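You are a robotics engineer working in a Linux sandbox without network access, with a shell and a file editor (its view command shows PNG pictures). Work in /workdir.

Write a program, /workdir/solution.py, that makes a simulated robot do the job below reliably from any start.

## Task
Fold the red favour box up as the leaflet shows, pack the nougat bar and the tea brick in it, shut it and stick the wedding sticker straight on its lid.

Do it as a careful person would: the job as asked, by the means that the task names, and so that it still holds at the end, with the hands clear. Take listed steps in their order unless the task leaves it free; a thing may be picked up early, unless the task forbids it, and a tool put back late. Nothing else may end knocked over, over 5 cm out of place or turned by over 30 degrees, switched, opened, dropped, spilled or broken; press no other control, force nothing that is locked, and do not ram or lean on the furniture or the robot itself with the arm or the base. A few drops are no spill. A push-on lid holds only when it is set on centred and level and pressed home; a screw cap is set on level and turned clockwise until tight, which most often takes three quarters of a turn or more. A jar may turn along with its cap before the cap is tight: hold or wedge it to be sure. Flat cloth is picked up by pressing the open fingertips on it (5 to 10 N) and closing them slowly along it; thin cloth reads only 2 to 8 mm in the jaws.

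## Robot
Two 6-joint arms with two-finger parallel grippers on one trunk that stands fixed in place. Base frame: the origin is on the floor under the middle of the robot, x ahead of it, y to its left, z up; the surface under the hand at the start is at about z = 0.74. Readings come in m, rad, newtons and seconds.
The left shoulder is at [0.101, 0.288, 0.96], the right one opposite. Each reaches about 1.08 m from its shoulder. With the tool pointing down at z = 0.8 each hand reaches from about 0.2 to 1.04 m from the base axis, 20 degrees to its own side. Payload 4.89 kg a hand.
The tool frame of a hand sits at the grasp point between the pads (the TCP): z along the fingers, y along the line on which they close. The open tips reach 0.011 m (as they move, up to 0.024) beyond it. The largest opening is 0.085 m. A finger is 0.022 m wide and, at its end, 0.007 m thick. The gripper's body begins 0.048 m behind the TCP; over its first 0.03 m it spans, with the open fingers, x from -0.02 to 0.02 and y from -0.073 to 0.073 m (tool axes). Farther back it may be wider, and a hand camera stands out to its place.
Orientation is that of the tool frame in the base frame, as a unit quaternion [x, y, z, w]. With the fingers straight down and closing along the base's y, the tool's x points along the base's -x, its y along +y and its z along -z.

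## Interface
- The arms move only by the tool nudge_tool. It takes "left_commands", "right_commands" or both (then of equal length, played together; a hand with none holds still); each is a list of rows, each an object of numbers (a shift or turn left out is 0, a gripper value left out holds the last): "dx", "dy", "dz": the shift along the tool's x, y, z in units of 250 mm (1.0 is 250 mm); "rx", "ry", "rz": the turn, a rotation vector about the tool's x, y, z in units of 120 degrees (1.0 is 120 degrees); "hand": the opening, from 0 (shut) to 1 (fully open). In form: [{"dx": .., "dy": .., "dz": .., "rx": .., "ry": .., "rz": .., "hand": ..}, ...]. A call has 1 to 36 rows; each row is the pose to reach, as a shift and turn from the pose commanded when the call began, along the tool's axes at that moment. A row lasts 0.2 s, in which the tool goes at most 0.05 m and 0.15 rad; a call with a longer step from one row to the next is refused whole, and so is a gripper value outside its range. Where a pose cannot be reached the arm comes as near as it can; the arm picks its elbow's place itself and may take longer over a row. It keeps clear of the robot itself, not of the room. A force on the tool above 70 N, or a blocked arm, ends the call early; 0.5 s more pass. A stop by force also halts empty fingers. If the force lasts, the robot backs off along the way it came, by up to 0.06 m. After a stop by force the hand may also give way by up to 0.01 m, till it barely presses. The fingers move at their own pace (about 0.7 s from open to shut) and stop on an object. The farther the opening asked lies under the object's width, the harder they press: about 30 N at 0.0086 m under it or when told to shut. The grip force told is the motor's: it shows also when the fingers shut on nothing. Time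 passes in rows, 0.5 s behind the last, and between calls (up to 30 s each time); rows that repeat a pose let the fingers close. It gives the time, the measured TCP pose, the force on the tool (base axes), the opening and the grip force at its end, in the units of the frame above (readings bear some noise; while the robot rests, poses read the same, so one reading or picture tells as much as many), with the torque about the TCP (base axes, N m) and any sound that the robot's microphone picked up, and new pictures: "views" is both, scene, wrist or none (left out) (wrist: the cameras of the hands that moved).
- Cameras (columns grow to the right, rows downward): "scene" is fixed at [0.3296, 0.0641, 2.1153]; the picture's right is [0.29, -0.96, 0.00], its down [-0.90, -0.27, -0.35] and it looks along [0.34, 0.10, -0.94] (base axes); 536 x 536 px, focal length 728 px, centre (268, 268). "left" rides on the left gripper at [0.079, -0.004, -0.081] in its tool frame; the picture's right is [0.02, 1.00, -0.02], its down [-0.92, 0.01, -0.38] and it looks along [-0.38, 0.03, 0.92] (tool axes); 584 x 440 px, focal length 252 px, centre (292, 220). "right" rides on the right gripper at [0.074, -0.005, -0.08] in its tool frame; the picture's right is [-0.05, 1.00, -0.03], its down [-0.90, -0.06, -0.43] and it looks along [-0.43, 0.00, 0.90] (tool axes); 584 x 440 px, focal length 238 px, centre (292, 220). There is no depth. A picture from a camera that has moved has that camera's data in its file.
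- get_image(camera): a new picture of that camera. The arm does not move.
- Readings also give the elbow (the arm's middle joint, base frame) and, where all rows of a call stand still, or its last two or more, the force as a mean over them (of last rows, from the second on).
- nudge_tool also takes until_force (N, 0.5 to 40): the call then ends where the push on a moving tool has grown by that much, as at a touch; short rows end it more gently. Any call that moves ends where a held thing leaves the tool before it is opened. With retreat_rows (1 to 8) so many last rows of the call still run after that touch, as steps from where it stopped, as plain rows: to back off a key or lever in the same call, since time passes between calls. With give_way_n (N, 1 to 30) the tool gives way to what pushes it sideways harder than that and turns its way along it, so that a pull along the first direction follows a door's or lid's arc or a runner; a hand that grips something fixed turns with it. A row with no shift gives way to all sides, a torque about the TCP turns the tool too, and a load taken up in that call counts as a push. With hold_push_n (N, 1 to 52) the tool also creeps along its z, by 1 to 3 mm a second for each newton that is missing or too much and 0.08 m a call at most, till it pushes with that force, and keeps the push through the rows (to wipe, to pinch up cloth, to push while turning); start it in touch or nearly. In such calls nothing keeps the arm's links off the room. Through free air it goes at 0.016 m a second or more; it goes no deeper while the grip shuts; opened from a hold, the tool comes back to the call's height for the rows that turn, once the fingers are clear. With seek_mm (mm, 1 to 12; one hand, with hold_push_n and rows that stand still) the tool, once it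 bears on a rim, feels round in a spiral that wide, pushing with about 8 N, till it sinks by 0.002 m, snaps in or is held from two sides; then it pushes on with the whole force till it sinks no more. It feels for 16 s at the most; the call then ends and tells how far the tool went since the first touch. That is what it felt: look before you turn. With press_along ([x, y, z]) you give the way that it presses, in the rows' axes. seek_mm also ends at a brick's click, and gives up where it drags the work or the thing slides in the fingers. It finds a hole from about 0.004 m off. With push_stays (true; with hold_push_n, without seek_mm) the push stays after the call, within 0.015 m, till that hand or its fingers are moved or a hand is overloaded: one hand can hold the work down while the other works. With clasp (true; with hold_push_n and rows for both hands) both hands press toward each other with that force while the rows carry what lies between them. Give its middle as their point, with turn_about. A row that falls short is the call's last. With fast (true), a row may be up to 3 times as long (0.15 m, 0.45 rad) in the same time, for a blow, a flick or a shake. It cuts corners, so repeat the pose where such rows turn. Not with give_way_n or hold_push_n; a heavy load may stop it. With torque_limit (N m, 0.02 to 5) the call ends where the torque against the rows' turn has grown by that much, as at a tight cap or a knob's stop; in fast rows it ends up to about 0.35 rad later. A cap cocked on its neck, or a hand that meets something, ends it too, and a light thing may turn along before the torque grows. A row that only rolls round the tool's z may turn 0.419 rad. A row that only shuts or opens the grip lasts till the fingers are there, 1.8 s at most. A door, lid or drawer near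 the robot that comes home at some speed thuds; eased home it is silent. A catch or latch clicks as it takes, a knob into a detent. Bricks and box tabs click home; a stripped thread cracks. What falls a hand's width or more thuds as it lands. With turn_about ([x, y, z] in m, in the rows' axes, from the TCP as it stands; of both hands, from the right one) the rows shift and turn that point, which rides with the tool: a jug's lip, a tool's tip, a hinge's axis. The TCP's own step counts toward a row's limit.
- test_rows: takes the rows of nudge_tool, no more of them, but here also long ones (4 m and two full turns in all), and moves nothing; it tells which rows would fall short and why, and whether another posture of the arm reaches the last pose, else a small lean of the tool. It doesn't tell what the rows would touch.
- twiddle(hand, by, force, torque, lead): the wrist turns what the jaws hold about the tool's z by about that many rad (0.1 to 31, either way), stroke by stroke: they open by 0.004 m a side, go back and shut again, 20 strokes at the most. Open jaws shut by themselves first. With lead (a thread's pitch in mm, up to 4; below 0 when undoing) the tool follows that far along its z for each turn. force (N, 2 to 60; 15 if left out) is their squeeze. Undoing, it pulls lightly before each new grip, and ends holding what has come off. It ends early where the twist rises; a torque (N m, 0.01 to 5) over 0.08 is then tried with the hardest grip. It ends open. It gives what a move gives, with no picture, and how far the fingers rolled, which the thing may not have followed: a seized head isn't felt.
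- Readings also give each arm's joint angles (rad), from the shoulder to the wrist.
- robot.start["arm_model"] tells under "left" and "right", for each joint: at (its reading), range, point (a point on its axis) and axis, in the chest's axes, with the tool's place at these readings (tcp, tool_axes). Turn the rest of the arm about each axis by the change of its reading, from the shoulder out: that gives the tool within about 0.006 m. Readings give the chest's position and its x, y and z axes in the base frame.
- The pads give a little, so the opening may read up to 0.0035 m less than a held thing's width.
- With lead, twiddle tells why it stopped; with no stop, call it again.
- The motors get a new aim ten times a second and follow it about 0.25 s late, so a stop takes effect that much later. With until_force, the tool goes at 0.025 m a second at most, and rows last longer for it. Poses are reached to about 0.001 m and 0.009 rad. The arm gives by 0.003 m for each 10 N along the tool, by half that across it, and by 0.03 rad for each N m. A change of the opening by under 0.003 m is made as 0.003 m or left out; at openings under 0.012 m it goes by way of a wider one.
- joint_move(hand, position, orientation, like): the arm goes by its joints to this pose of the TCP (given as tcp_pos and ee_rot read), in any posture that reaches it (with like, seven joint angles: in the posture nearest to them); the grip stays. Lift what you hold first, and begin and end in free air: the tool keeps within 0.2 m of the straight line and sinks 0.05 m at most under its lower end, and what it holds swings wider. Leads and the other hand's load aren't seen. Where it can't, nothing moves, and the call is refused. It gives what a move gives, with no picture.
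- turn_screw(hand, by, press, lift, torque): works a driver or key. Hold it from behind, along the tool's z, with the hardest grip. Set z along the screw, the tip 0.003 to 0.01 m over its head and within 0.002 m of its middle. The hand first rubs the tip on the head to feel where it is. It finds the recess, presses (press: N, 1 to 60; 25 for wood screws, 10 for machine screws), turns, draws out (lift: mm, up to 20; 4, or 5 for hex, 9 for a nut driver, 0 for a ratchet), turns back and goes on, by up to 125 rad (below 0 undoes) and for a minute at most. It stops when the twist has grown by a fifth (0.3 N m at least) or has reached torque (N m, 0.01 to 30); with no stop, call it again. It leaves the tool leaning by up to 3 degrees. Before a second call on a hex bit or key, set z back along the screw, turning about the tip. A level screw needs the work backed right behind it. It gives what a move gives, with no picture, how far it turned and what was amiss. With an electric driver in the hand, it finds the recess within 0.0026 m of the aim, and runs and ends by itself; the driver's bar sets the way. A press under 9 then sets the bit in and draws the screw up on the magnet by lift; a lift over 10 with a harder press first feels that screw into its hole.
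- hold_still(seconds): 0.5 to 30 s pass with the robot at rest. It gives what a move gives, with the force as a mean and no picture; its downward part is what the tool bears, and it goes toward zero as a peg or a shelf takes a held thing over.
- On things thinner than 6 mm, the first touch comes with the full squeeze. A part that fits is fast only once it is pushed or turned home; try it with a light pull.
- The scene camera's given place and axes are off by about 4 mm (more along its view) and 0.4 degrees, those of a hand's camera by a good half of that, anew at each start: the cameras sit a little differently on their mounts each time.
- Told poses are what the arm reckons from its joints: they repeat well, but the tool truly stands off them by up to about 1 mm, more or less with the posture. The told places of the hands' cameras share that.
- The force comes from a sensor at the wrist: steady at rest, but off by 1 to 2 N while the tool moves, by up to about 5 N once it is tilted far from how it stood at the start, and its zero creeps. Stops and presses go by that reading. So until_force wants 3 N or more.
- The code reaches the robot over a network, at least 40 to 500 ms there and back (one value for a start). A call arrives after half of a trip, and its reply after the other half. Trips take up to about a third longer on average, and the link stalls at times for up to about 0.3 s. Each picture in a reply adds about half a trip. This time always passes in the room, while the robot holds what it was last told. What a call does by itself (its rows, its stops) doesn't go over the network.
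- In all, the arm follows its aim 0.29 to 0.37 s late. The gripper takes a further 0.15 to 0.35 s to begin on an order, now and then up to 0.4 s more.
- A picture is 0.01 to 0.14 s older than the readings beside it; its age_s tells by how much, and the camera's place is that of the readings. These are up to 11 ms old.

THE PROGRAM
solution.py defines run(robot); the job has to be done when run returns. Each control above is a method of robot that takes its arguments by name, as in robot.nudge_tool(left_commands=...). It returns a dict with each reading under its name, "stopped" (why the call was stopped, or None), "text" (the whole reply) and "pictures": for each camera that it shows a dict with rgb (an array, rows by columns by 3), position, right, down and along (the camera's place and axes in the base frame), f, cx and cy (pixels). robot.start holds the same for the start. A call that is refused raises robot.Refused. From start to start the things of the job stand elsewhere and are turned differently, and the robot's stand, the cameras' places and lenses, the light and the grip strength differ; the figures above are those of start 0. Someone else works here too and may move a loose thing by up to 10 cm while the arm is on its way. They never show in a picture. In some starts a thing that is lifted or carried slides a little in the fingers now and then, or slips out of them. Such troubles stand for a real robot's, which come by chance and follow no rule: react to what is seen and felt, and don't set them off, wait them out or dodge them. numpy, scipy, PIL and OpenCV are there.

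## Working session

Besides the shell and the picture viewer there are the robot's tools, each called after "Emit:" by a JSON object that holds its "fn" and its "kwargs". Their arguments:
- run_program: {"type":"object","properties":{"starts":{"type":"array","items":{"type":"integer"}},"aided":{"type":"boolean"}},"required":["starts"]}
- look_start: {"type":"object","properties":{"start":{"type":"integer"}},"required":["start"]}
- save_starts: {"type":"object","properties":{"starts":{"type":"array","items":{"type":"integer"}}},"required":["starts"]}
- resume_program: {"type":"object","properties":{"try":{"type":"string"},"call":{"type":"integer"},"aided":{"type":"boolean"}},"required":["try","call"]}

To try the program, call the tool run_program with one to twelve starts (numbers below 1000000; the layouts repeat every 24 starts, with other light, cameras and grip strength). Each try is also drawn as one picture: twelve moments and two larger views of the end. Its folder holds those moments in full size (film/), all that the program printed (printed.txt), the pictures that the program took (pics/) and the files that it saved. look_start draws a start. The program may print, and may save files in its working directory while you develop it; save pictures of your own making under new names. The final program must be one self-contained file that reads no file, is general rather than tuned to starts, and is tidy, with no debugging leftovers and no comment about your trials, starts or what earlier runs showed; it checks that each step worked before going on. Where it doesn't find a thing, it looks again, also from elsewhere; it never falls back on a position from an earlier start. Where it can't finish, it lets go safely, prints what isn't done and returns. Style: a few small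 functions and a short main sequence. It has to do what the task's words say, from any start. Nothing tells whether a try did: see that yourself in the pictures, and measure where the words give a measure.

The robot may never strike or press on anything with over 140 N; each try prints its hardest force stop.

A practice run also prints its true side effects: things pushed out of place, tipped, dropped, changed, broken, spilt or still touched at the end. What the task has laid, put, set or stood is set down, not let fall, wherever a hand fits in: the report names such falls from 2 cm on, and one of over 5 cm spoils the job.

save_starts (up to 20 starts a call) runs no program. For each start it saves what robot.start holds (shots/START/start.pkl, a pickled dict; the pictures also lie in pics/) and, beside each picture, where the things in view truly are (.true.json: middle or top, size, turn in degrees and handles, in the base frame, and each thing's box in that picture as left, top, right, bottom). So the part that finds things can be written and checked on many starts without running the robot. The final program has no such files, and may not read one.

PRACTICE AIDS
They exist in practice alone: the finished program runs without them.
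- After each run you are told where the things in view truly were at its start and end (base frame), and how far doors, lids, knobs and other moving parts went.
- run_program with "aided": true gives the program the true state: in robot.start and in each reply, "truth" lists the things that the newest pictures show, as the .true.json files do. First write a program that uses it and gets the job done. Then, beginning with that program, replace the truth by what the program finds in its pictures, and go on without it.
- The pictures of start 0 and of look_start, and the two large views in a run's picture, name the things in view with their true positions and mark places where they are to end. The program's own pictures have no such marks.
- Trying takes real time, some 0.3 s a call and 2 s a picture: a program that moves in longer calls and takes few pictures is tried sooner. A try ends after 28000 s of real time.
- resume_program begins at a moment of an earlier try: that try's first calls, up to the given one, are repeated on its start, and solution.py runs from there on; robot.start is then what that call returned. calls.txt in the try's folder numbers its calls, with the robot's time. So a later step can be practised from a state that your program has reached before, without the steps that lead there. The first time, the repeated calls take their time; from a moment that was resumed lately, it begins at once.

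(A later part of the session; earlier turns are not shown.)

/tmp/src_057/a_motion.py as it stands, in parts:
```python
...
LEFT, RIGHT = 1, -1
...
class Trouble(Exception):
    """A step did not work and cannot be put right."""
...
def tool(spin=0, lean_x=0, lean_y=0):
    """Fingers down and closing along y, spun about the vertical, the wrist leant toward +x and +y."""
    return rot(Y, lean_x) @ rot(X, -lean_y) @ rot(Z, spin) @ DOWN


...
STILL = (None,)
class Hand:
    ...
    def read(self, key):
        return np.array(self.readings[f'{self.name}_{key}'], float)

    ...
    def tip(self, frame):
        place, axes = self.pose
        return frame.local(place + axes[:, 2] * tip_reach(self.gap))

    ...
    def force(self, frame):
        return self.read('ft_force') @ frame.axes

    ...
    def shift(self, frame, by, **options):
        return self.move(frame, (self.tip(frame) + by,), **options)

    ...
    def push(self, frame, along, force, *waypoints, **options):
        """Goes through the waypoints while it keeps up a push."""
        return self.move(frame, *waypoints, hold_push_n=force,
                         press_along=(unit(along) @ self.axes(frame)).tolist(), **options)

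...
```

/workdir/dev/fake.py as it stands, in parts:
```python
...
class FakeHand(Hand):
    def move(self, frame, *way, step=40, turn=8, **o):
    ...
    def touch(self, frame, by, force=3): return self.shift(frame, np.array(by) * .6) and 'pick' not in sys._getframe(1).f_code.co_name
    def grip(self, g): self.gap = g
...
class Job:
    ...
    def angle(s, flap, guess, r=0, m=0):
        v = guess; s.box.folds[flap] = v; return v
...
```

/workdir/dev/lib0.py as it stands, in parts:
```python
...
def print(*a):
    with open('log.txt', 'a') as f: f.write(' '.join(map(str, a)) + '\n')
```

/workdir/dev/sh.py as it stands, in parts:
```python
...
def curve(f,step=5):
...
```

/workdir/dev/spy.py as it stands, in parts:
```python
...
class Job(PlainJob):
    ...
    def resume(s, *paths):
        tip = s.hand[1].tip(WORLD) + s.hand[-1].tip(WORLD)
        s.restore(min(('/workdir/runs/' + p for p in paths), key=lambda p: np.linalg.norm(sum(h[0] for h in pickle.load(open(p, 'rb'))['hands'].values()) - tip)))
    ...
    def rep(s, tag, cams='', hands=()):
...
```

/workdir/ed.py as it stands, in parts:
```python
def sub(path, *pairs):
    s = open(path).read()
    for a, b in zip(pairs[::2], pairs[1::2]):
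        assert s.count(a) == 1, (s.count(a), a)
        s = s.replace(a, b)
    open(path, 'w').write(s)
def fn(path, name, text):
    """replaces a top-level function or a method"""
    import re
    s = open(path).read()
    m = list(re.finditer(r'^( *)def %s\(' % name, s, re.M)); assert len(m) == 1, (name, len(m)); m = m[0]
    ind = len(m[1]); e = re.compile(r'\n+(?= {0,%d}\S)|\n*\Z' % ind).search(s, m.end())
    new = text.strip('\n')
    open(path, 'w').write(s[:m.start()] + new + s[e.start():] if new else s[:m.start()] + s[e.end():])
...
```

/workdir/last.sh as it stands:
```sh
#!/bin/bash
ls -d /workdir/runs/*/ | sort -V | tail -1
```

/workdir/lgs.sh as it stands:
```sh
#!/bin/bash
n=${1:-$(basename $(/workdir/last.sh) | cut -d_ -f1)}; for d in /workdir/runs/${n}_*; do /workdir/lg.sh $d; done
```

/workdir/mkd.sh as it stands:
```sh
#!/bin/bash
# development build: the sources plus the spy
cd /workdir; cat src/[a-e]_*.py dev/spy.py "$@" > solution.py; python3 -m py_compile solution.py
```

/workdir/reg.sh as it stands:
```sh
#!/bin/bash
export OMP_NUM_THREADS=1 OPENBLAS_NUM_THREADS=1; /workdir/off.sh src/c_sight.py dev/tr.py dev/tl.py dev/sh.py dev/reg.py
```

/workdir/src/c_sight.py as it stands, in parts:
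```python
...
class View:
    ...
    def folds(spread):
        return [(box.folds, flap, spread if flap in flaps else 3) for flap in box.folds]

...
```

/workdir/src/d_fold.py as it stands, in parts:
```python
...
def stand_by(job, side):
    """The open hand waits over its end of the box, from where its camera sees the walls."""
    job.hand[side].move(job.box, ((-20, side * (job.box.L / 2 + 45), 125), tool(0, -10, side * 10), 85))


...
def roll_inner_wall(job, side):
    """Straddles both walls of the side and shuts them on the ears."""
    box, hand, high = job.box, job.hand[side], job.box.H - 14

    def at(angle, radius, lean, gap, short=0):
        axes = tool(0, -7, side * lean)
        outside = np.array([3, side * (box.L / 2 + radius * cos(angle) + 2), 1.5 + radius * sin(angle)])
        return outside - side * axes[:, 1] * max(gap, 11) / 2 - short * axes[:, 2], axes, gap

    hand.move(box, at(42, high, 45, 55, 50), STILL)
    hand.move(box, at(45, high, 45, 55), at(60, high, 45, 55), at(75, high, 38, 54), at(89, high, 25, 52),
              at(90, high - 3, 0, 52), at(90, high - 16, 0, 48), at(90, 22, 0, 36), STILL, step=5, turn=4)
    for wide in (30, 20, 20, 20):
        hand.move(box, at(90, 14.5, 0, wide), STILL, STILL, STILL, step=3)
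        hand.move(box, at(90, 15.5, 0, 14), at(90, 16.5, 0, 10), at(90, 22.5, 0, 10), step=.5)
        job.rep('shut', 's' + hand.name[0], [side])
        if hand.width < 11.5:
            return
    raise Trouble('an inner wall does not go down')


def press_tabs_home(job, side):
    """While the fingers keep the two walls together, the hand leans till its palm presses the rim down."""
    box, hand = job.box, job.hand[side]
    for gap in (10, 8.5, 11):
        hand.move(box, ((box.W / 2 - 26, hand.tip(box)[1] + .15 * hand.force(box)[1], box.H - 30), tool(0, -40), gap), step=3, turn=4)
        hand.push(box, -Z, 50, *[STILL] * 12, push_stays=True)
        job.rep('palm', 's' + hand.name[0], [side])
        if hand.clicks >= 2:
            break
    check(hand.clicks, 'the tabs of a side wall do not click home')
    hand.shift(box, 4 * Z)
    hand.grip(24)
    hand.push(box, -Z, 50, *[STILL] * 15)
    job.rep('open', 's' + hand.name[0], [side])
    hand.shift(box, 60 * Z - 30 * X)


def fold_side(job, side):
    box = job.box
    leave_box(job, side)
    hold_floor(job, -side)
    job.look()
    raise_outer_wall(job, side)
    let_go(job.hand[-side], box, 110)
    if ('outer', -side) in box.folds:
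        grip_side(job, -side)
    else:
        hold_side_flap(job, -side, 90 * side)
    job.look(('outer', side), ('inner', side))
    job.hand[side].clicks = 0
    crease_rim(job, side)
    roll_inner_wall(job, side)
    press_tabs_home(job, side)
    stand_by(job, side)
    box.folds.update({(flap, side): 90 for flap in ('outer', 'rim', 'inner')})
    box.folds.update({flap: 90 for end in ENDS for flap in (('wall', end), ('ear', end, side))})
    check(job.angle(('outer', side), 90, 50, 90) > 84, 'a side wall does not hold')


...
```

```bash
cd /workdir; cat lg.sh; cat side.py; ./lg.sh runs/060_start25; ./lg.sh runs/060_start35
```

```text
#!/bin/bash
d=${1:-$(/workdir/last.sh)}; echo $d; sed -E 's/ [A-Za-z]+=-?0\.[0-9]\b//g' $d/log.txt
import pickle,glob,sys,numpy as np
for d in sys.argv[1:]:
    print(d); n=0
    for f in sorted(glob.glob(f'runs/{d}/*rep.pkl')):
        p=pickle.load(open(f,'rb')); tag=p['args'][0]
        if tag=='pressed': n+=1
        if n>1 or tag=='held': break
        s=p['pics'][-1]['camera']; T=p['allT']; g=lambda k:('%.0f'%T[k]['now']+('' if k in p['T'] else '?')) if k in T else '-'
        b=p['after']['box']
        print(' ',tag,'F',g('front wall'),'B',g('back wall'),'ears',g(s+' front ear'),g(s+' back ear'),'oti',g(s+' outer wall'),g(s+' wall top'),g(s+' inner wall'), '%.0f %.0f %.0f'%(b['L'],b['W'],b['H']) if tag=='pressed' else '')
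runs/060_start25
survey err [-0.1  0.5 -0.9] -0.1 LWH [197.1 113.6  64.4] [-0.9 -0.4 -0. ]
#31 draw_to_edge mv -25,10/-0  
#38 take_front_wall F=43(44)  
#49 slide_blank F=89(88)  
#74 raise_back_wall B=52  
#85 overfold_wall tilt0/z2 B=82(81) | Lbe=-13 Rbe=-20
#97 overfold_wall F=88(88) | Lfe=-12 Rbe=-12 Rfe=-12
#101 fold_ears Rfe=-12(-12)  
#108 fold_ears Rfe=78(79)  
#111 fold_ears Rbe=-15(-12)  
#119 fold_ears mv -3,-0/-1 Rbe=91(92)  
#132 fold_ears Lfe=-13(-12)  
#139 fold_ears Lfe=79(80)  
#142 fold_ears Lbe=-15(-13)  
#150 fold_ears Lbe=88(88)  
#182 raise_outer_wall Ri=38(38)  
#197 fold_side mv -3,2/0 Ro=42 Ri=34(36)  
 #203 pressed -6,-88,68 f-8,-1,35 g0 Rbe=106 Rfe=102 Ri=20 Ro=92 Rt=80
 #212 shut 3,-95,24 f-0,-2,-1 g10 box 2,-0,6/0/1 Rbe=90 Rfe=90 Ri=112 Rt=68
  #215 press_tabs_home:1172 heard: click, click
 #217 palm 30,-95,18 f-4,3,49 g12 box 14,1,2/3/0 Ri=95 Rt=86
 #222 open 29,-95,17 f-1,0,49 g24 box 14,1,1/3/0 Ri=86 Rt=94
#227 fold_side mv 10,0/2 Ro=89(90)  
#241 fold_side | B=88
#259 raise_outer_wall Li=37(38)  
#270 fold_side mv -3,-0/0 Lo=41 Li=35(35)  
 #276 pressed -5,88,67 f-4,5,35 g0 Lfe=90 Li=28 Lo=90 Lt=98
 #283 shut 3,95,23 f0,4,-2 g10 box -1,1,5/0/1 Li=100 Lt=80
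  #284 press_tabs_home:1171 heard: click, click
 #288 palm 30,95,18 f-2,2,49 g10 box 2,-0,2/-2/0 Li=86 Lt=95
 #293 open 31,94,18 f-3,3,49 g24 box 1,-0,2/-1/0 
#298 fold_side Lo=89(90)  
 #304 held 32,53,103 f0,2,-0 g0 Lw=156
#309 fold_wing Lw=87(92)  
 #315 held 37,52,103 f-0,2,-0 g0 Lw=162
#320 fold_wing err 0.6,-1.4/0.1 Lw=90(97)  
 #336 held 32,-51,103 f-0,-1,0 g0 Rw=155
#341 fold_wing Rw=90(92)  
#350 fold_tuck_flap lid=-34(-35) tuck=61(62)  
 #393 carried -35,223,39 f0,-0,-2 g41 n -35,222,42/-0/0 
 #395 over -30,0,94 f1,1,-1 g41 n -30,-0,97/-0/0 
 #398 down -0,-1,10 f0,-0,-1 g41 n 0,-2,14/1/0 
#402 in box -0,-2 | n 0,-1,14
#411 in box 32,-1 | n 32,-1,14
 #426 carried -34,223,40 f0,1,-2 g42 t -34,222,43/1/0 
 #428 over -30,-0,93 f0,0,-1 g42 n 32,-1,14/1/0 t -30,-1,96/1/6 
 #431 down -11,0,26 f0,0,1 g42 n 32,-1,13/1/0 t -11,-1,29/1/5 
#435 in box 32,-1 -12,-1 | n 32,-1,14 t -12,-1,14
#444 shut_lid lid=-35(-34) tuck=62  
 #453 above -18,-26,106 f-3,-1,4 g46 n 32,-2,14/1/0 t -12,-2,14/1/0 lid=54 tuck=113
 #456 in -26,-25,80 f0,-1,4 g52 n 33,-2,14/1/0 t -12,-2,14/1/0 lid=70 tuck=105
 #461 closed -36,-25,63 f4,-1,15 g52 n 33,-2,14/1/0 t -12,-2,14/1/0 lid=91 tuck=88
#471 shut_lid lid=87(91)  
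 #479 pinched -64,-361,82 f1,-1,5 g0 w -44,-373,89/-29/33 
 #482 peeled -55,-365,150 f1,-1,3 g0 w -40,-373,130/-30/50 
 #485 borne -61,-168,149 f1,-1,2 g0 w -43,-169,131/0/44 
 #493 aloft -15,-21,151 f1,-0,2 g0 w 5,-21,135/-1/39 
#530 stick_on lid=91(92)  
#531 stuck 1,-23/-0.5 (1,-22/-0/2)
DONE 2200
runs/060_start35
survey err [-1.1 -0.3 -2.3] -0.1 LWH [193.5 108.6  62.2] [ 0.5  0.6 -0.4]
#31 draw_to_edge mv -26,10/-1 err -1.9,0.1/-0.1 tilt0/z2  
#44 draw_to_edge mv -2,2/-0 err -2.0,-0.3/-0.2 tilt0/z2  
#51 take_front_wall mv 3,-1/-1 tilt0/z2 F=44(43)  
#62 slide_blank tilt0/z2 F=89(88)  
#87 raise_back_wall tilt0/z2 B=54  
#98 overfold_wall tilt0/z2 B=89(88) | Lbe=-10 Rbe=-15
#110 overfold_wall mv 4,-0/-1 tilt0/z2 F=88(88) | Lfe=-12 Rfe=-12
#114 fold_ears tilt0/z2 Lfe=-12(-12)  
#121 fold_ears tilt0/z2 Lfe=78(79)  
#124 fold_ears tilt0/z2 Lbe=-15(-10)  
#132 fold_ears tilt0/z2 Lbe=90(91)  
#145 fold_ears tilt0/z2 Rfe=-12(-12)  
#152 fold_ears tilt0/z2 Rfe=79(79)  
#155 fold_ears tilt0/z2 Rbe=-18(-15)  
#163 fold_ears tilt0/z2 Rbe=87(88)  
#177 fold_side tilt0/z2 | B=82
#195 raise_outer_wall tilt0/z2 Li=38(39)  
#210 fold_side err 1.9,-0.4/-0.9 tilt0/z2 Lo=40 Li=36(34)  
 #216 pressed -5,88,67 f-7,8,34 g0 box -2,0,2/1/0 Lbe=99 Lfe=99 Lo=91 Lt=83
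 #224 shut 3,93,24 f0,0,-0 g10 box -1,-1,2/0/0 Lbe=90 Lfe=90 Li=109 Lt=69
  #226 press_tabs_home:1172 heard: click, click
 #228 palm 28,93,18 f-1,5,49 g10 box 2,-1,2/-0/0 Li=94 Lt=89
 #233 open 27,91,16 f-1,1,49 g24 box 2,-1,2/-0/0 B=88
#238 fold_side mv -3,-1/1 tilt0/z2 Lo=90(90) | Li=86
#252 fold_side tilt0/z2  
#270 raise_outer_wall tilt0/z2 Ri=47(47)  
#281 fold_side tilt0/z2 Ro=41 Ri=38(38)  
 #287 pressed -5,-86,65 f-5,-4,34 g0 box -1,1,2/0/0 Rbe=120 Rfe=89 Ri=4 Ro=88 Rt=96
 #294 shut 3,-93,23 f-0,-2,-2 g11 box -0,-1,5/0/2 Rbe=90 Ri=108 Rt=70
  #297 press_tabs_home:1172 heard: click, click
 #299 palm 27,-93,15 f-7,-3,50 g10 Ri=86 Rt=95
 #304 open 28,-92,15 f-5,-3,50 g24 
#309 fold_side tilt0/z2 Ro=89(90)  
 #315 held 29,-50,101 f-1,-3,0 g0 box 0,1,3/1/1 Rw=156
#320 fold_wing tilt0/z2 Rw=90(92)  
#328 change_hands tilt0/z2  
 #336 held 28,50,101 f-0,2,-1 g0 box 1,-1,2/-0/0 Lw=155
#341 fold_wing err 0.9,-2.2/-0.1 tilt0/z2 Lw=85(92)!!  
 #347 held 35,50,101 f-0,1,-1 g0 box -0,1,2/-0/0 Lw=164
#352 fold_wing err 1.1,-2.2/-0.2 tilt0/z2 Lw=91(98)!!  
#361 fold_tuck_flap err 0.8,-1.7/-0.0 tilt0/z2 lid=-33(-35) tuck=62  
#369 pack tilt0/z2  
#377 bar near None
 #391 carried -35,222,40 f0,0,-2 g41 box 1,1,2/0/0 n -34,220,45/0/0 tuck=63
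 #393 over -29,-0,93 f1,1,-2 g41 box 1,2,2/0/0 n -29,-1,97/0/0 
 #396 down 0,-0,11 f1,-0,0 g41 box 1,2,2/0/0 n -0,-1,15/0/0 
#400 in box 1,-3 | n -0,-1,15
#409 in box 27,-2 | n 27,-1,15
 #431 carried -35,221,40 f1,-0,-1 g42 box 1,2,2/0/0 t -35,219,45/0/0 
 #433 over -30,-1,91 f1,0,-1 g42 box 1,2,2/0/0 n 27,-1,15/2/0 t -29,-2,96/0/8 
 #436 down -13,0,28 f1,-0,0 g42 box 1,2,2/0/0 n 29,-1,15/1/0 t -13,-1,32/0/7 
#440 in box 29,-1 -14,-2 | n 29,-1,15 t -15,-1,15
#448 shut_lid tilt0/z2 lid=-35(-34) tuck=63  
 #457 above -18,24,103 f-3,-0,4 g41 n 28,-1,15/1/0 t -16,-2,15/0/0 lid=57 tuck=116
 #460 in -24,25,78 f2,-1,5 g50 n 28,-1,15/1/0 t -15,-2,15/0/0 lid=71 tuck=107
 #465 closed -35,25,63 f5,1,16 g52 box 0,2,2/0/0 n 28,-1,15/1/0 t -15,-2,15/0/0 lid=91 tuck=88
#475 shut_lid lid=95(91)  
 #483 pinched -31,-370,82 f1,-2,1 g0 w -5,-371,84/-2/0 
 #486 peeled -22,-370,150 f-1,-1,-0 g0 w -7,-370,132/-1/50 
 #489 borne -60,-166,149 f-1,-2,-0 g0 w -44,-167,132/0/45 
 #497 aloft -15,-21,148 f-2,-2,-0 g0 box -0,1,2/-0/0 w 3,-21,133/0/39 
#535 stick_on mv -0,3/-0 err -0.1,1.5/-0.6 tilt0/z2 lid=92(92)  
#536 stuck -1,-22/-0.3 (0,-23/-0/3)
DONE 2284
```

```bash
cd /workdir; ./lgs.sh 061; ./lgs.sh 062
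```

```text
/workdir/runs/061_start26
 #214 start 10.8/1 3,94,24 f-1,-2,0 g11 box 0,-0,6/-0/2 Lbe=90 Lfe=90 Li=116 Lo=90 Lt=63 Rbe=89 Rfe=78
 #218 loose 15.1/0 29,93,20 f-3,-1,50 g15 Li=105 Lt=70
 #223 clamp 13.1/16 29,93,20 f1,-4,41 g13 Li=107
 #226 palm 12.4/17 29,93,20 f-1,0,50 g12 
 #231 clamp 10.8/31 29,94,20 f2,-1,41 g11 Li=109
 #234 palm 9.5/30 29,95,20 f1,1,51 g10 Li=106 Lt=74 Ro=-2
  #235 main:1646 heard: click, click
 #238 open 24.5/0 29,93,18 f-1,-0,50 g24 Li=89 Lt=92 Ro=-0
 #241 off 36.4/0 28,93,19 f0,-2,50 g36 Li=86 Lt=94
 #244 up 36.4/0 -3,94,53 f2,-1,2 g36 box -4,0,1/1/0 
DONE 74
/workdir/runs/062_start42
 #221 start 24.1/18 3,86,16 f3,-15,5 g24 box 1,3,-0/-0/0 B=78 F=76 Lbe=90 Lfe=89 Li=115 Lo=90 Lt=47 Rbe=87
 #225 hard 17.5/14 3,89,18 f-1,-1,-2 g18 box 1,4,2/0/1 F=79 Li=117 Lt=53
 #229 loose 18.5/4 30,90,12 f-7,3,48 g18 box 15,2,-0/-4/0 F=82 Li=110 Lt=65 Rfe=94
 #234 clamp 20.1/15 30,89,12 f-6,0,37 g20 box 15,2,-0/-4/0 Li=102 Lt=71
 #237 palm 16.8/19 30,88,11 f-4,1,46 g17 box 15,2,-0/-4/0 Lbe=92 Lfe=92 Li=104
 #242 clamp 15.8/21 30,88,12 f-7,1,40 g16 box 15,2,-0/-4/0 
 #245 palm 13.9/21 30,88,12 f-3,3,50 g14 box 15,2,-0/-4/0 Li=106 Lt=69
 #249 open 24.1/0 30,90,12 f-7,4,50 g24 box 15,2,-0/-5/0 Lfe=90
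 #252 off 36.0/0 30,90,12 f-2,4,48 g36 box 15,2,-0/-5/0 
 #255 up 36.3/0 -2,89,46 f-1,-0,-3 g36 box 9,2,-0/-2/0 Lbe=89 Li=92 Lo=86 Lt=48
DONE 97
```

```bash
cd /workdir; cat > hist.py <<'E'
import pickle,glob,sys,os
keys={'front wall':'F','back wall':'B'}
for d in sys.argv[1:]:
    out=[];last=None
    for f in sorted(glob.glob(f'runs/{d}/*.pkl')):
        p=pickle.load(open(f,'rb')); T=p['T']; n=int(os.path.basename(f)[:4])
        if n<80 or n>240: continue
        s='/'.join('%.0f'%T[k]['now'] if k in T else '-' for k in keys)
        if s!=last: out.append(f'{n}:{s}')
        last=s
    print(d,' '.join(out))
E
python3 hist.py 060_start{24,25,26,27,30,35,41,42}; python3 side.py 060_start{24,25,26,27,30,35,41,42}
```

```text
060_start24 85:-/- 96:-/83 108:87/- 112:-/- 175:85/80 208:-/- 222:82/- 226:83/- 230:84/- 234:87/-
060_start25 85:-/81 97:88/- 101:-/- 164:86/80 197:-/- 212:82/- 217:83/- 222:88/- 227:-/-
060_start26 85:-/82 97:88/- 101:-/- 164:81/80 197:-/- 211:81/- 215:-/82 219:82/82
060_start27 86:-/- 97:-/83 109:87/- 113:-/- 175:82/81 208:-/- 224:82/- 228:-/83 233:-/88 239:88/88
060_start30 96:-/- 107:-/81 119:87/- 123:-/- 186:86/81 219:-/- 233:82/- 237:-/82
060_start35 87:-/- 98:-/88 110:88/- 114:-/- 177:84/82 210:-/- 224:-/83 228:84/84 233:88/88 238:-/-
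060_start41 86:-/- 97:-/80 109:88/- 113:-/- 176:86/81 209:-/- 223:82/82 227:-/82
060_start42 86:-/85 98:84/- 102:-/- 171:70/79 204:-/- 210:73/- 218:75/78 222:79/80 226:80/81 230:81/81
060_start24
  pressed F 85? B 80? ears 99 113 oti 90 82 14 195 112 63
  shut F 82 B 80? ears 90 90 oti 90 67 113 
  palm F 83 B 80? ears 90 90? oti 90 80 101 
  palm F 84 B 80? ears 90 90? oti 90 90 91 
  palm F 87 B 80? ears 90 90? oti 90 94 86 
060_start25
  pressed F 86? B 80? ears 102 106 oti 92 80 20 197 114 64
  shut F 82 B 80? ears 90 90 oti 90 68 112 
  palm F 83 B 80? ears 90 90? oti 90 86 95 
  open F 88 B 80? ears 90 90? oti 90 94 86 
060_start26
  pressed F 81? B 80? ears 104 106 oti 92 77 24 196 112 65
  shut F 81 B 80? ears 90 90 oti 90 63 116 
  palm F 81? B 82 ears 90 90? oti 90 69 109 
  palm F 82 B 82 ears 90 90? oti 90 70 109 
  palm F 82 B 82 ears 90 90? oti 90 70 109? 
060_start27
  pressed F 82? B 81? ears 103 100 oti 92 81 19 194 108 63
  shut F 82 B 81? ears 90 90 oti 90 69 110 
  palm F 82? B 83 ears 90 90? oti 90 87 94 
  open F 82? B 88 ears 90 90? oti 90 95 86 
060_start30
  pressed F 86? B 81? ears 102 108 oti 91 81 16 197 114 65
  shut F 82 B 81? ears 90 90 oti 90 68 111 
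  palm F 82? B 82 ears 90 90? oti 90 69 110 
  palm F 84 B 84 ears 90 90? oti 90 88 110? 
  open F 88 B 88 ears 90 90? oti 90 94 110? 
060_start35
  pressed F 84? B 82? ears 99 99 oti 91 83 34 194 109 62
  shut F 84? B 83 ears 90 90 oti 90 69 109 
  palm F 84 B 84 ears 90 90? oti 90 89 94 
  open F 88 B 88 ears 90 90? oti 90 94 94? 
060_start41
  pressed F 86? B 81? ears 104 107 oti 92 79 20 198 116 69
  shut F 82 B 82 ears 90 90 oti 90 67 112 
  palm F 82? B 82 ears 90 90? oti 90 70 109 
  palm F 82? B 82 ears 90 90? oti 90 70 109 
  palm F 82? B 82 ears 90 90? oti 90 70 109 
060_start42
  pressed F 73 B 79? ears 116 122 oti 97 60 31 184 114 57
  shut F 75 B 78 ears 89 90 oti 90 45 114 
  shut F 79 B 80 ears 90 90? oti 90 53 122 
  shut F 80 B 81 ears 90 90? oti 90 55 121 
  shut F 81 B 81 ears 90 90? oti 90 55 120 
```

```bash
cd /workdir; for s in 24 25 26 27 41 42; do grep -m1 pressed runs/060_start$s/log.txt | sed "s/^/$s/"; done; grep -A12 'roll_inner_wall' runs/060_start24/trace.txt | tail -14; cat ed.py; sed -n '205,222p' runs/060_start26/calls.txt
```

```text
24 #214 pressed -5,87,66 f-6,0,34 g0 Lbe=113 Lfe=99 Li=14 Lo=90 Lt=82
25 #203 pressed -6,-88,68 f-8,-1,35 g0 Rbe=106 Rfe=102 Ri=20 Ro=92 Rt=80
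26 #203 pressed -6,86,69 f-8,0,36 g0 Lbe=106 Lfe=104 Li=24 Lo=92 Lt=77
27 #214 pressed -6,85,67 f-8,2,35 g0 Lbe=100 Lfe=103 Li=19 Lo=92 Lt=81
41 #215 pressed -6,-87,73 f-7,-1,35 g0 Rbe=107 Rfe=104 Ri=20 Ro=92 Rt=79
42 #210 pressed -5,79,62 f-9,-2,36 g0 Lbe=122 Lfe=116 Lo=97 Lt=60
#216 roll_inner_wall:1155 l:-3,153,88.6 f-2,1,0 g55.1 
#217 roll_inner_wall:1156 l:2,82,23.2 f-2,3,3 g34.3 L
#218 roll_inner_wall:1156 l:3,82,23.3 f-3,3,1 g35.1 
#219 roll_inner_wall:1159 l:4,85,17.1 f0,1,3 g30.5 
#220 roll_inner_wall:1160 l:3,94,22.7 f0,4,-0 g9.7 
#223 press_tabs_home:1171 l:28,92,32.3 f-7,-3,-1 g10.8 
#224 press_tabs_home:1172 l:28,93,17.1 f-8,1,49 g10.5 
#227 press_tabs_home:1171 l:29,93,17.4 f-8,4,13 g10.8 
#228 press_tabs_home:1172 l:29,93,16.8 f-11,4,52 g10.8 
#231 press_tabs_home:1171 l:31,94,18.7 f-10,5,16 g12.4 
#232 press_tabs_home:1172 l:30,94,17.0 f-9,6,50 g12.4 
def sub(path, *pairs):
    s = open(path).read()
    for a, b in zip(pairs[::2], pairs[1::2]):
        assert s.count(a) == 1, (s.count(a), a)
        s = s.replace(a, b)
    open(path, 'w').write(s)
def fn(path, name, text):
    """replaces a top-level function or a method"""
    import re
    s = open(path).read()
    m = list(re.finditer(r'^( *)def %s\(' % name, s, re.M)); assert len(m) == 1, (name, len(m)); m = m[0]
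    ind = len(m[1]); e = re.compile(r'\n+(?= {0,%d}\S)|\n*\Z' % ind).search(s, m.end())
    new = text.strip('\n')
    open(path, 'w').write(s[:m.start()] + new + s[e.start():] if new else s[:m.start()] + s[e.end():])
A, B, C, D, E = ['/workdir/src/' + n for n in ('a_motion.py', 'b_box.py', 'c_sight.py', 'd_fold.py', 'e_pack.py')]
205 501.5 s nudge_tool
206 509.5 s nudge_tool
207 511.7 s nudge_tool
208 519.0 s nudge_tool
209 521.4 s nudge_tool
210 521.7 s get_image
211 522.2 s get_image
212 525.4 s nudge_tool
213 528.7 s nudge_tool
214 529.0 s get_image
215 529.6 s get_image
216 531.9 s nudge_tool
217 535.2 s nudge_tool
218 535.5 s get_image
219 536.0 s get_image
220 538.8 s nudge_tool
221 542.1 s nudge_tool
222 542.5 s get_image
```

```bash
cd /workdir; cp -r src /tmp/src_060; python3 - <<'E'
from ed import *
sub(D, '''    for wide in (30, 20, 20, 20):
        hand.move(box, at(90, 14.5, 0, wide), STILL, STILL, STILL, step=3)
        hand.move(box, at(90, 15.5, 0, 14), at(90, 16.5, 0, 10), at(90, 22.5, 0, 10), step=.5)
        job.rep('shut', 's' + hand.name[0], [side])
        if hand.width < 11.5:
            return
    raise Trouble('an inner wall does not go down')
''', '', 'Straddles both walls of the side and shuts them on the ears.', 'Straddles both walls of the side and brings them upright over the ears.')
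fn(D, 'press_tabs_home', '''
def press_tabs_home(job, side):
    """The fingers shut the two walls on the ears; the palm presses the rim down while they open again."""
    box, hand = job.box, job.hand[side]

    def at(gap, up=0):
        return (box.W / 2 - 26, side * (box.L / 2 + 2 - max(gap, 11) / 2), box.H - 40 + up), tool(0, -40), gap

    hand.clicks = 0
    for wide in (30, 24, 24, 24):
        hand.move(box, at(wide), STILL, step=3, turn=4)
        job.rep('leant', 's' + hand.name[0], [side])
        hand.move(box, at(14, 1), at(11, 3), at(0, 6), *[STILL] * 5, step=.5)
        hand.shift(box, .15 * hand.force(box)[1] * Y)
        job.rep('shut %.1f/%.0f' % (hand.width, hand.read('grasp_force')), 's' + hand.name[0], [side])
        hand.push(box, -Z, 50, *[STILL] * 12, push_stays=True)
        hand.grip(24)
        hand.push(box, -Z, 50, *[STILL] * 15)
        hand.shift(box, 28 * Z)
        job.rep('open', 's' + hand.name[0], [side])
        if hand.clicks >= 2:
            break
    hand.move(box, ((-5, hand.tip(box)[1], box.H + 25),), step=15)
''')
sub(D, '''    job.hand[side].clicks = 0
''', '')
E
cat > dev/x.py <<'E'


def main(robot):
    job = Job(robot); job.resume(*[f'060_start{s}/{n:04d}_rep.pkl' for s, n in ((24, 214), (25, 203), (26, 203), (27, 214), (41, 215), (42, 210))]); job.TOL = 1.5
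    box = job.box; side = LEFT if ('outer', LEFT) in box.folds else RIGHT; hand = job.hand[side]
    def at(out, up):
        return (-6, side * (box.L / 2 + out + 11), box.H + up), tool(-90 * side, -12), 0
    hand.move(box, at(-15, 10), at(0, 20), at(60, 20), step=10)
    roll_inner_wall(job, side)
    press_tabs_home(job, side)
    stand_by(job, side)
    box.folds.update({(flap, side): 90 for flap in ('outer', 'rim', 'inner')})
    box.folds.update({flap: 90 for end in ENDS for flap in (('wall', end), ('ear', end, side))})
    job.angle(('rim', side), 90, 30, 90)
E
./mkd.sh dev/x.py
```

```text
(no output)
```

Emit:
{"fn": "resume_program", "kwargs": {"try": "060_start42", "call": 210, "aided": true}}

```text
start 42: the program ran to its end; ended at 584 s after 49 calls; force stops 0; side effects: fav box right inner is still touched; picture: runs/063_start42/film.png
truly, at the start (base frame, m): red favour box middle [0.739, 0.118, 0.742], turned -98.0 degrees; nougat bar middle [0.9, 0.279, 0.75], turned -34.0 degrees; red favour box inside top [0.744, 0.118, 0.743], turned -98.0 degrees; tea brick middle [1.047, 0.233, 0.75], turned 124.0 degrees; wedding sticker middle [0.794, -0.247, 0.815], turned -132.0 degrees; red favour box left inner wall middle [0.763, 0.302, 0.742], turned to 0.0 degrees (shut 90.0, open 0.0); red favour box left front ear middle [0.67, 0.243, 0.742], turned to -0.0 degrees (shut 90.0, open 0.0); red favour box left wall top middle [0.759, 0.271, 0.742], turned to 0.0 degrees (shut 90.0, open 0.0); red favour box right front ear middle [0.64, 0.016, 0.742], turned to -0.0 degrees (shut 90.0, open 0.0); red favour box right inner wall middle [0.715, -0.065, 0.742], turned to 0.0 degrees (shut 90.0, open 0.0); red favour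 box left outer wall middle [0.755, 0.239, 0.742], turned to -0.0 degrees (shut 90.0, open 0.0); red favour box right wall top middle [0.719, -0.034, 0.742], turned to 0.0 degrees (shut 90.0, open 0.0); red favour box right outer wall middle [0.723, -0.002, 0.742], turned to -0.0 degrees (shut 90.0, open 0.0); red favour box left back ear middle [0.838, 0.221, 0.742], turned to 0.0 degrees (shut 90.0, open 0.0); red favour box front wall middle [0.654, 0.13, 0.742], turned to -0.0 degrees (shut 90.0, open 0.0); label feeder middle [0.827, -0.277, 0.778], turned -132.0 degrees
truly, at the end (base frame, m): red favour box middle [0.745, 0.103, 0.742], turned -100.0 degrees; nougat bar middle [0.9, 0.279, 0.75], turned -33.0 degrees; red favour box inside top [0.75, 0.102, 0.744], turned -100.0 degrees; tea brick middle [1.047, 0.233, 0.75], turned 124.0 degrees; wedding sticker middle [0.794, -0.247, 0.815], turned -132.0 degrees; red favour box right inner wall middle [0.714, -0.079, 0.742], turned to 0.2 degrees (shut 90.0, open 0.0); red favour box right wall top middle [0.719, -0.048, 0.742], turned to -0.2 degrees (shut 90.0, open 0.0); red favour box right outer wall middle [0.725, -0.017, 0.742], turned to -0.0 degrees (shut 90.0, open 0.0); red favour box left wall top middle [0.761, 0.191, 0.799], turned to 89.8 degrees (shut 90.0, open 0.0); red favour box right back ear middle [0.763, 0.008, 0.77], turned to 86.7 degrees (shut 90.0, open 0.0); red favour box right front ear middle [0.698, 0.022, 0.77], turned to 93.6 degrees (shut 90.0, open 0.0); red favour box left lid wing middle [0.823, 0.193, 0.855], turned to 1.3 degrees (shut 90.0, open 0.0); red favour box left front ear middle [0.728, 0.197, 0.77], turned to 89.5 degrees (shut 90.0, open 0.0); red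 favour box left outer wall middle [0.761, 0.195, 0.771], turned to 89.5 degrees (shut 90.0, open 0.0); red favour box right lid wing middle [0.788, -0.008, 0.855], turned to 0.3 degrees (shut 90.0, open 0.0); red favour box lid middle [0.805, 0.092, 0.855], turned to 0.5 degrees (shut 90.0, open 0.0)
truly, parts that move: red favour box left inner wall turns from 90 (shut) to 0 (open) degrees: 0 at the start, 0 to 122 on the way, 89.5 at the end; red favour box left front ear turns from 90 (shut) to 0 (open) degrees: -0 at the start, -13.4 to 138.4 on the way, 89.5 at the end; red favour box left wall top turns from 90 (shut) to 0 (open) degrees: 0 at the start, -2.9 to 90.5 on the way, 89.8 at the end; red favour box right front ear turns from 90 (shut) to 0 (open) degrees: -0 at the start, -13.4 to 161.3 on the way, 93.6 at the end; red favour box right inner wall turns from 90 (shut) to 0 (open) degrees: 0 at the start, 0 to 1.4 on the way, 0.2 at the end; red favour box left outer wall turns from 90 (shut) to 0 (open) degrees: -0 at the start, -0.1 to 96.9 on the way, 89.5 at the end; red favour box right wall top turns from 90 (shut) to 0 (open) degrees: 0 at the start, -0.3 to 0.6 on the way, -0.2 at the end; red favour box right outer wall turns from 90 (shut) to 0 (open) degrees: -0 at the start, -2.8 to 1.9 on the way, -0 at the end
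```

```bash
cd /workdir; ./lgs.sh
```

```text
/workdir/runs/063_start42
 #217 leant 27,75,23 f-14,-8,21 g42 box 9,0,-0/-2/0 B=74 F=72 Lbe=89 Lfe=89 Li=109 Lo=89 Lt=34 Rbe=87
 #222 shut 43.2/16 33,83,17 f-8,-14,7 g43 box 13,4,-0/-3/0 F=75 Li=112 Lt=37
 #228 open 32,87,16 f-3,-9,-4 g37 box 13,4,-0/-3/0 B=78 F=78 Li=114 Lt=44
 #231 leant 32,86,19 f-3,1,-2 g31 box 13,4,1/-3/1 
 #235 shut 10.9/13 32,91,22 f-2,4,-4 g11 box 12,3,3/-3/2 B=81 F=81 Li=121 Lt=58 Ro=2
 #241 open 32,90,15 f-1,2,-0 g24 box 12,3,-0/-3/0 B=83 F=83 Li=102 Lt=68 Ro=0
 #244 leant 31,85,18 f-2,11,-1 g26 box 12,2,1/-3/1 Lbe=93 Lfe=93 Li=100 Lo=91 Lt=66
 #248 shut 10.9/20 32,89,21 f-1,7,-3 g11 box 12,1,3/-3/2 Lbe=90 Lfe=90 Li=115 Rfe=94 Ro=2
  #250 press_tabs_home:1175 heard: click, click
 #254 open 31,86,12 f-1,3,-2 g25 box 12,1,-0/-3/0 B=88 F=88 Li=89 Lt=90 Ro=0
#259 main mv 11,0/-3 Lt=49(90)!!  
DONE 181
```

```bash
cd /workdir; cat dev/reg.py dev/sh.py dev/tl.py dev/tr.py off.sh; ls runs/063_start42 runs/063_start42/pics | tail -30
```

```text
import sys, multiprocessing
def one(f):
    p=pickle.load(open(f,'rb'))
    if not p['args'] or len(p['pics'])!=3 or not all(isinstance(k,(str,tuple)) for k in p['args']) or set(p['kw'])-{'swing','swings'}: return
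    T=p['T']; ks=[k for k in p['args'] if SHORT[k] in T]
    if not ks: return
    s,B,V,p=replay(f,folds=PRE(p))
    return f,s,max(abs(B.folds[k]-T[SHORT[k]]['now']) for k in ks),SHORT[ks[0]]
def PRE(p): return {}
def regress(pat,lim=4):
    with multiprocessing.get_context('fork').Pool(2) as P: R=[r for r in P.map(one,sorted(glob.glob(pat)),1) if r]
    for f,s,e,k in R:
        if e>lim: print(k,s)
    print(len(R),'looks; median',np.median([r[2] for r in R]),'over',sum(r[2]>lim for r in R))
def show(f, out, cams=(0,1,2), box=None, sc=1):
    p=pickle.load(open(f,'rb')); V=views_of(p); B=Box(Z,0,Z); vars(B).update(p['after']['box']); B=box or B; ims=[]
    for k in cams:
        v=V[k]; im=np.uint8(v.rgb[...,::-1]).copy(); im[v.hidden>0]=im[v.hidden>0]//2+(60,30,0)
        ends,shares,outs=v.edges(B); P=v.pixels(along_edges(corners_of(B),ends,shares)) if len(ends) else np.zeros((0,2))
        if im.shape[0]==536:
            c=np.int32(np.clip(v.pixels(B.origin+40*Z),110,426)); im=cv2.resize(im[c[1]-110:c[1]+110,c[0]-110:c[0]+110],None,fx=2,fy=2,interpolation=cv2.INTER_CUBIC); P=(P-c+110.5)*2-.5
        for u in P: cv2.circle(im,(int(u[0]+.5),int(u[1]+.5)),1,(0,255,0),-1)
        ims.append(im)
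    im=np.hstack(ims)
    if out: cv2.imwrite(out,cv2.resize(im,None,fx=sc,fy=sc,interpolation=cv2.INTER_AREA))
    return im
def curve(f,step=5):
    p=pickle.load(open(f,'rb')); V=views_of(p); B=Box(Z,0,Z); vars(B).update(p['before']['box']); k=p['args'][0]; T=p['T']
    a=dict(B.folds); fit(V,B,red_edge,placing(B,6)+[(B.folds,q,3) for q in B.folds if q!=k],(10,5))
    print(f,k,' '.join(f"{SHORT[q][:12]}:{a[q]:.0f}>{v:.0f}({p['allT'].get(SHORT[q],{}).get('now')})" for q,v in B.folds.items() if q[0]=='wall' or q==k))
    t=T[SHORT[k]]['now']; R=[]
    for a in (t+np.arange(-5,7)*step):
        B.folds[k]=a; s,d=support(V,B,red_edge); R.append((a,s,d,s-.3*d,*[(v.red*v.silhouette(B)).sum() for v in V]))
    R=np.array(R); R[:,1:]-=R[5,1:]; R=R.T.round().astype(int); print(R[abs(R).sum(1)>0]); B.folds[k]=t
    return show(f,None,box=B)
def pics(fs,out,cols=3,sc=1):
    ims=[]
    for f in fs:
        f,k=(f,-1) if isinstance(f,str) else f
        f=glob.glob('runs/'+f+'*.pkl')[0]; p=pickle.load(open(f,'rb')); im=cv2.imdecode(p['pics'][k]['png'],1)[...,::-1]
        c=np.zeros((440,584,3),np.uint8); im=cv2.resize(im,(440,440),interpolation=cv2.INTER_AREA) if im.shape[0]>440 else im; c[:,:im.shape[1]]=im
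        cv2.putText(c,f[5:-4],(3,14),0,.5,(0,255,255)); ims.append(c)
    ims+=[0*ims[0]]*(-len(ims)%cols)
    cv2.imwrite(out,cv2.resize(np.vstack([np.hstack(ims[i:i+cols]) for i in range(0,len(ims),cols)]),None,fx=sc,fy=sc,interpolation=cv2.INTER_AREA))
def job_of(f):
    f=glob.glob('runs/'+f+'*.pkl')[0] if not f.startswith('runs') else f
    p=pickle.load(open(f,'rb')); V=views_of(p); j=Job.__new__(Job); j.errors=p['after']['errors']; j.box=Box(Z,0,Z); vars(j.box).update(p['after']['box'])
    j.tints=p['after'].get('tints') or {1:.38,0:-.2}; j.edge=p['after']['edge'] and Frame(**p['after']['edge'])
    j.view=lambda c: [v for v,q in zip(V,p['pics']) if q['camera']==c][-1]
    return j,p
import os,time
SHORT = {v:k for k,v in NAMES.items()}
def replay(f,args=None,kw=None,folds={}):
    p=pickle.load(open(f,'rb')); V=views_of(p); j=Job.__new__(Job); j.errors=p['after']['errors']; j.box=Box(Z,0,Z); vars(j.box).update(p['before']['box']); j.box.folds.update(folds)
    j.view=lambda c: V[['scene','left','right'].index(c)]
    args=p['args'] if args is None else args; t0=time.time(); kw=dict(p['kw'] if kw is None else kw)
    if 'swing' in kw: w=kw.pop('swing'); kw['swings']=span(-w-10*(w>70),w,4)
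    j.look(*args,**kw); T=p['T']; B=j.box
    e=-B.local(np.array(T['red favour box']['centre'])*1000)[:2] if 'red favour box' in T else B.origin
    return f"{f[5:8]}/{f[-13:-9]} {e} "+' '.join(f"{B.folds[k]:.0f}({T[SHORT[k]]['now'] if SHORT[k] in T else ''})" for k in args)+f' {time.time()-t0:.0f}s',B,V,p
import pickle
def things(lst): return {t['name'].replace('red favour box ', ''): t for t in lst}
def truth_of(s):
    T = {}
    for c in ['scene', 'left', 'right']: T.update(things(json.load(open(f'shots/{s}/pics/000_{c}.true.json'))['things']))
    return T
def true_box(T, H=None):
    b = T['red favour box']; P = lambda k: np.array(T[k]['pivot']) * 1000; yaw = (b['yaw'] + 180) % 180 - 90
    if H is None: H = np.mean([np.linalg.norm(P(a + ' wall top') - P(a + ' outer wall')) for a in ('left', 'right') if a + ' wall top' in T and a + ' outer wall' in T])
    for k in ('inner wall', 'outer wall'):
        if 'left ' + k in T and 'right ' + k in T:
            d = P('left ' + k) - P('right ' + k); yaw = np.degrees(np.arctan2(-d[0], d[1])); break
    return Box(np.array(b['centre']) * 1000 - 1.5 * Z, yaw, (*np.array(b['size'][:2]) * 1000, H), {NAMES[k]: v['now'] for k, v in T.items() if k in NAMES})
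def frame_of(t, add=0): return Frame(np.array(t['centre']) * 1000, t['yaw'] + add)
def views_of(p,key='after'):
    out=[]
    for c in p['pics']:
        c=dict(c,rgb=cv2.imdecode(c['png'],1)); v=View(c,p[key]['errors'][c['camera']]); v.hidden=cv2.imdecode(c['hidden'],0); v.red*=1-v.hidden; v.rgb=c['rgb']; out.append(v)
    return out
def shot(s):
    st=pickle.load(open(f'shots/{s}/start.pkl','rb')); v=View(st['pictures']['scene'],np.zeros(6)); v.rgb=st['pictures']['scene']['rgb']; return v,truth_of(s),st
#!/bin/bash
# runs a python snippet (stdin) with the given sources loaded
cd /workdir; ( cat src/a_motion.py src/b_box.py dev/col.py "$@"; echo; echo 'np.set_printoptions(precision=1,suppress=True,linewidth=200)'; cat ) > /tmp/off_$$.py; python3 /tmp/off_$$.py; rm /tmp/off_$$.py
270_scene.json
270_scene.png
271_left.json
271_left.png
274_scene.json
274_scene.png
275_left.json
275_left.png
280_scene.json
280_scene.png
281_left.json
281_left.png
283_scene.json
283_scene.png
284_left.json
284_left.png
287_scene.json
287_scene.png
288_left.json
288_left.png
293_scene.json
293_scene.png
294_left.json
294_left.png
297_scene.json
297_scene.png
298_left.json
298_left.png
299_right.json
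299_right.png
```

```bash
cd /workdir; ./reg.sh <<'E'
a=curve('runs/063_start42/0259_look.pkl',10)
b=curve('runs/060_start42/0139_look.pkl',16)
cv2.imwrite('v/a.png',np.vstack([a,b]))
E
```

```text
runs/063_start42/0259_look.pkl ('rim', 1) front wall:90>88(87.8) back wall:90>89(88.0) left wall to:90>90(89.8)
[[   40    50    60    70    80    90   100   110   120   130   140   150]
 [    8     8     4     3     1     0   -13   -39   -39   -40   -46   -43]
 [   12    11     8     7     1     0    -9    -6    -5    -2    -5    11]
 [    5     5     2     1     1     0   -10   -37   -38   -40   -45   -47]
 [    0     0     0     0     0     0     0     0     0    -1     0    -1]
 [    0     0     0     0     0     0   -98  -668 -1200 -1706 -2157 -2578]]
runs/060_start42/0139_look.pkl ('ear', -1, -1) front wall:82>79(84.3) back wall:78>78(84.9) right front :85>85(78.6)
[[ -1  15  31  47  63  79  95 111 127 143 159 175]
 [  8  -1  -4  -5  -4   0  -7  -9  -8 -10 -10  -2]
 [ 23  12   7   6   5   0   1   4   5   1   2  -1]
 [  1  -4  -6  -7  -6   0  -7 -10  -9 -11 -11  -2]
 [-22  -2   0   0   0   0   0   0   0   0   0   0]
 [-20  -1   0   0   0   0   0   0   0   0   0   0]]
```

View /workdir/v/a.png

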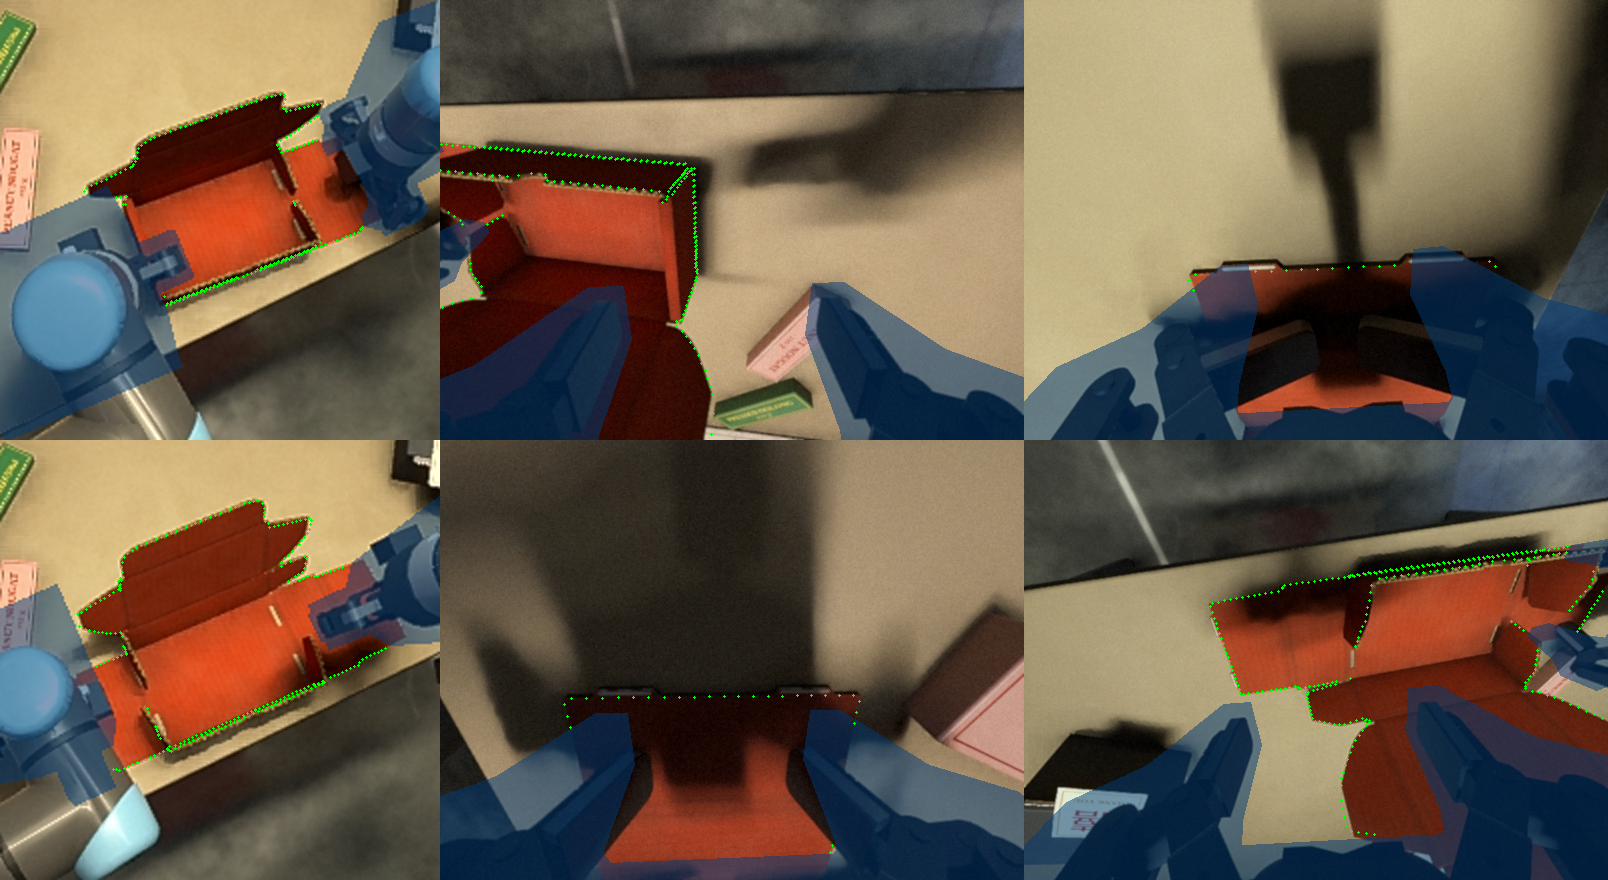

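```bash
cd /workdir; cat > dev/x.py <<'E'


def main(robot):
    job = Job(robot); job.resume('060_start42/0210_rep.pkl'); job.TOL = 1.5
    box = job.box; side = LEFT if ('outer', LEFT) in box.folds else RIGHT; hand = job.hand[side]
    def at(out, up):
        return (-6, side * (box.L / 2 + out + 11), box.H + up), tool(-90 * side, -12), 0
    hand.move(box, at(-15, 10), at(0, 20), at(60, 20), step=10)
    roll_inner_wall(job, side)
    rep = lambda t: job.rep(t + ' %.1f/%.0f' % (hand.width, hand.read('grasp_force')), 's' + hand.name[0], [side])
    def at(gap, up=0):
        return (box.W / 2 - 26, side * (box.L / 2 + 2 - max(gap, 11) / 2), box.H - 37 + up), tool(0, -40), gap
    hand.clicks = 0
    for k, wide in enumerate((30, 24, 24, 24, 24)):
        hand.move(box, at(wide), STILL, step=3, turn=4); rep('leant')
        hand.move(box, at(14, 1), at(11, 2), at(0, 5), *[STILL] * 5, step=.5)
        hand.shift(box, .15 * hand.force(box)[1] * Y); rep('shut')
        hand.push(box, -Z, 50, *[STILL] * 12, push_stays=True)
        hand.grip(24)
        hand.push(box, -Z, 50, *[STILL] * 15); rep('open')
        hand.shift(box, 30 * Z); rep('eased')
        here = hand.tip(box)
        hand.push(box, -Z, 50, *[STILL] * 5, push_stays=True); hand.grip(13); rep('test1')
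        hand.grip(24); hand.shift(box, 30 * Z)
        hand.move(box, ((0, here[1], box.H - 12),), step=10); rep('top')
        rep('test2 %s' % hand.touch(box, side * 18 * Y, 8))
        hand.move(box, ((0, here[1], box.H - 12),), step=10)
        if hand.clicks >= 2:
            break
E
./mkd.sh dev/x.py
```

```text
(no output)
```

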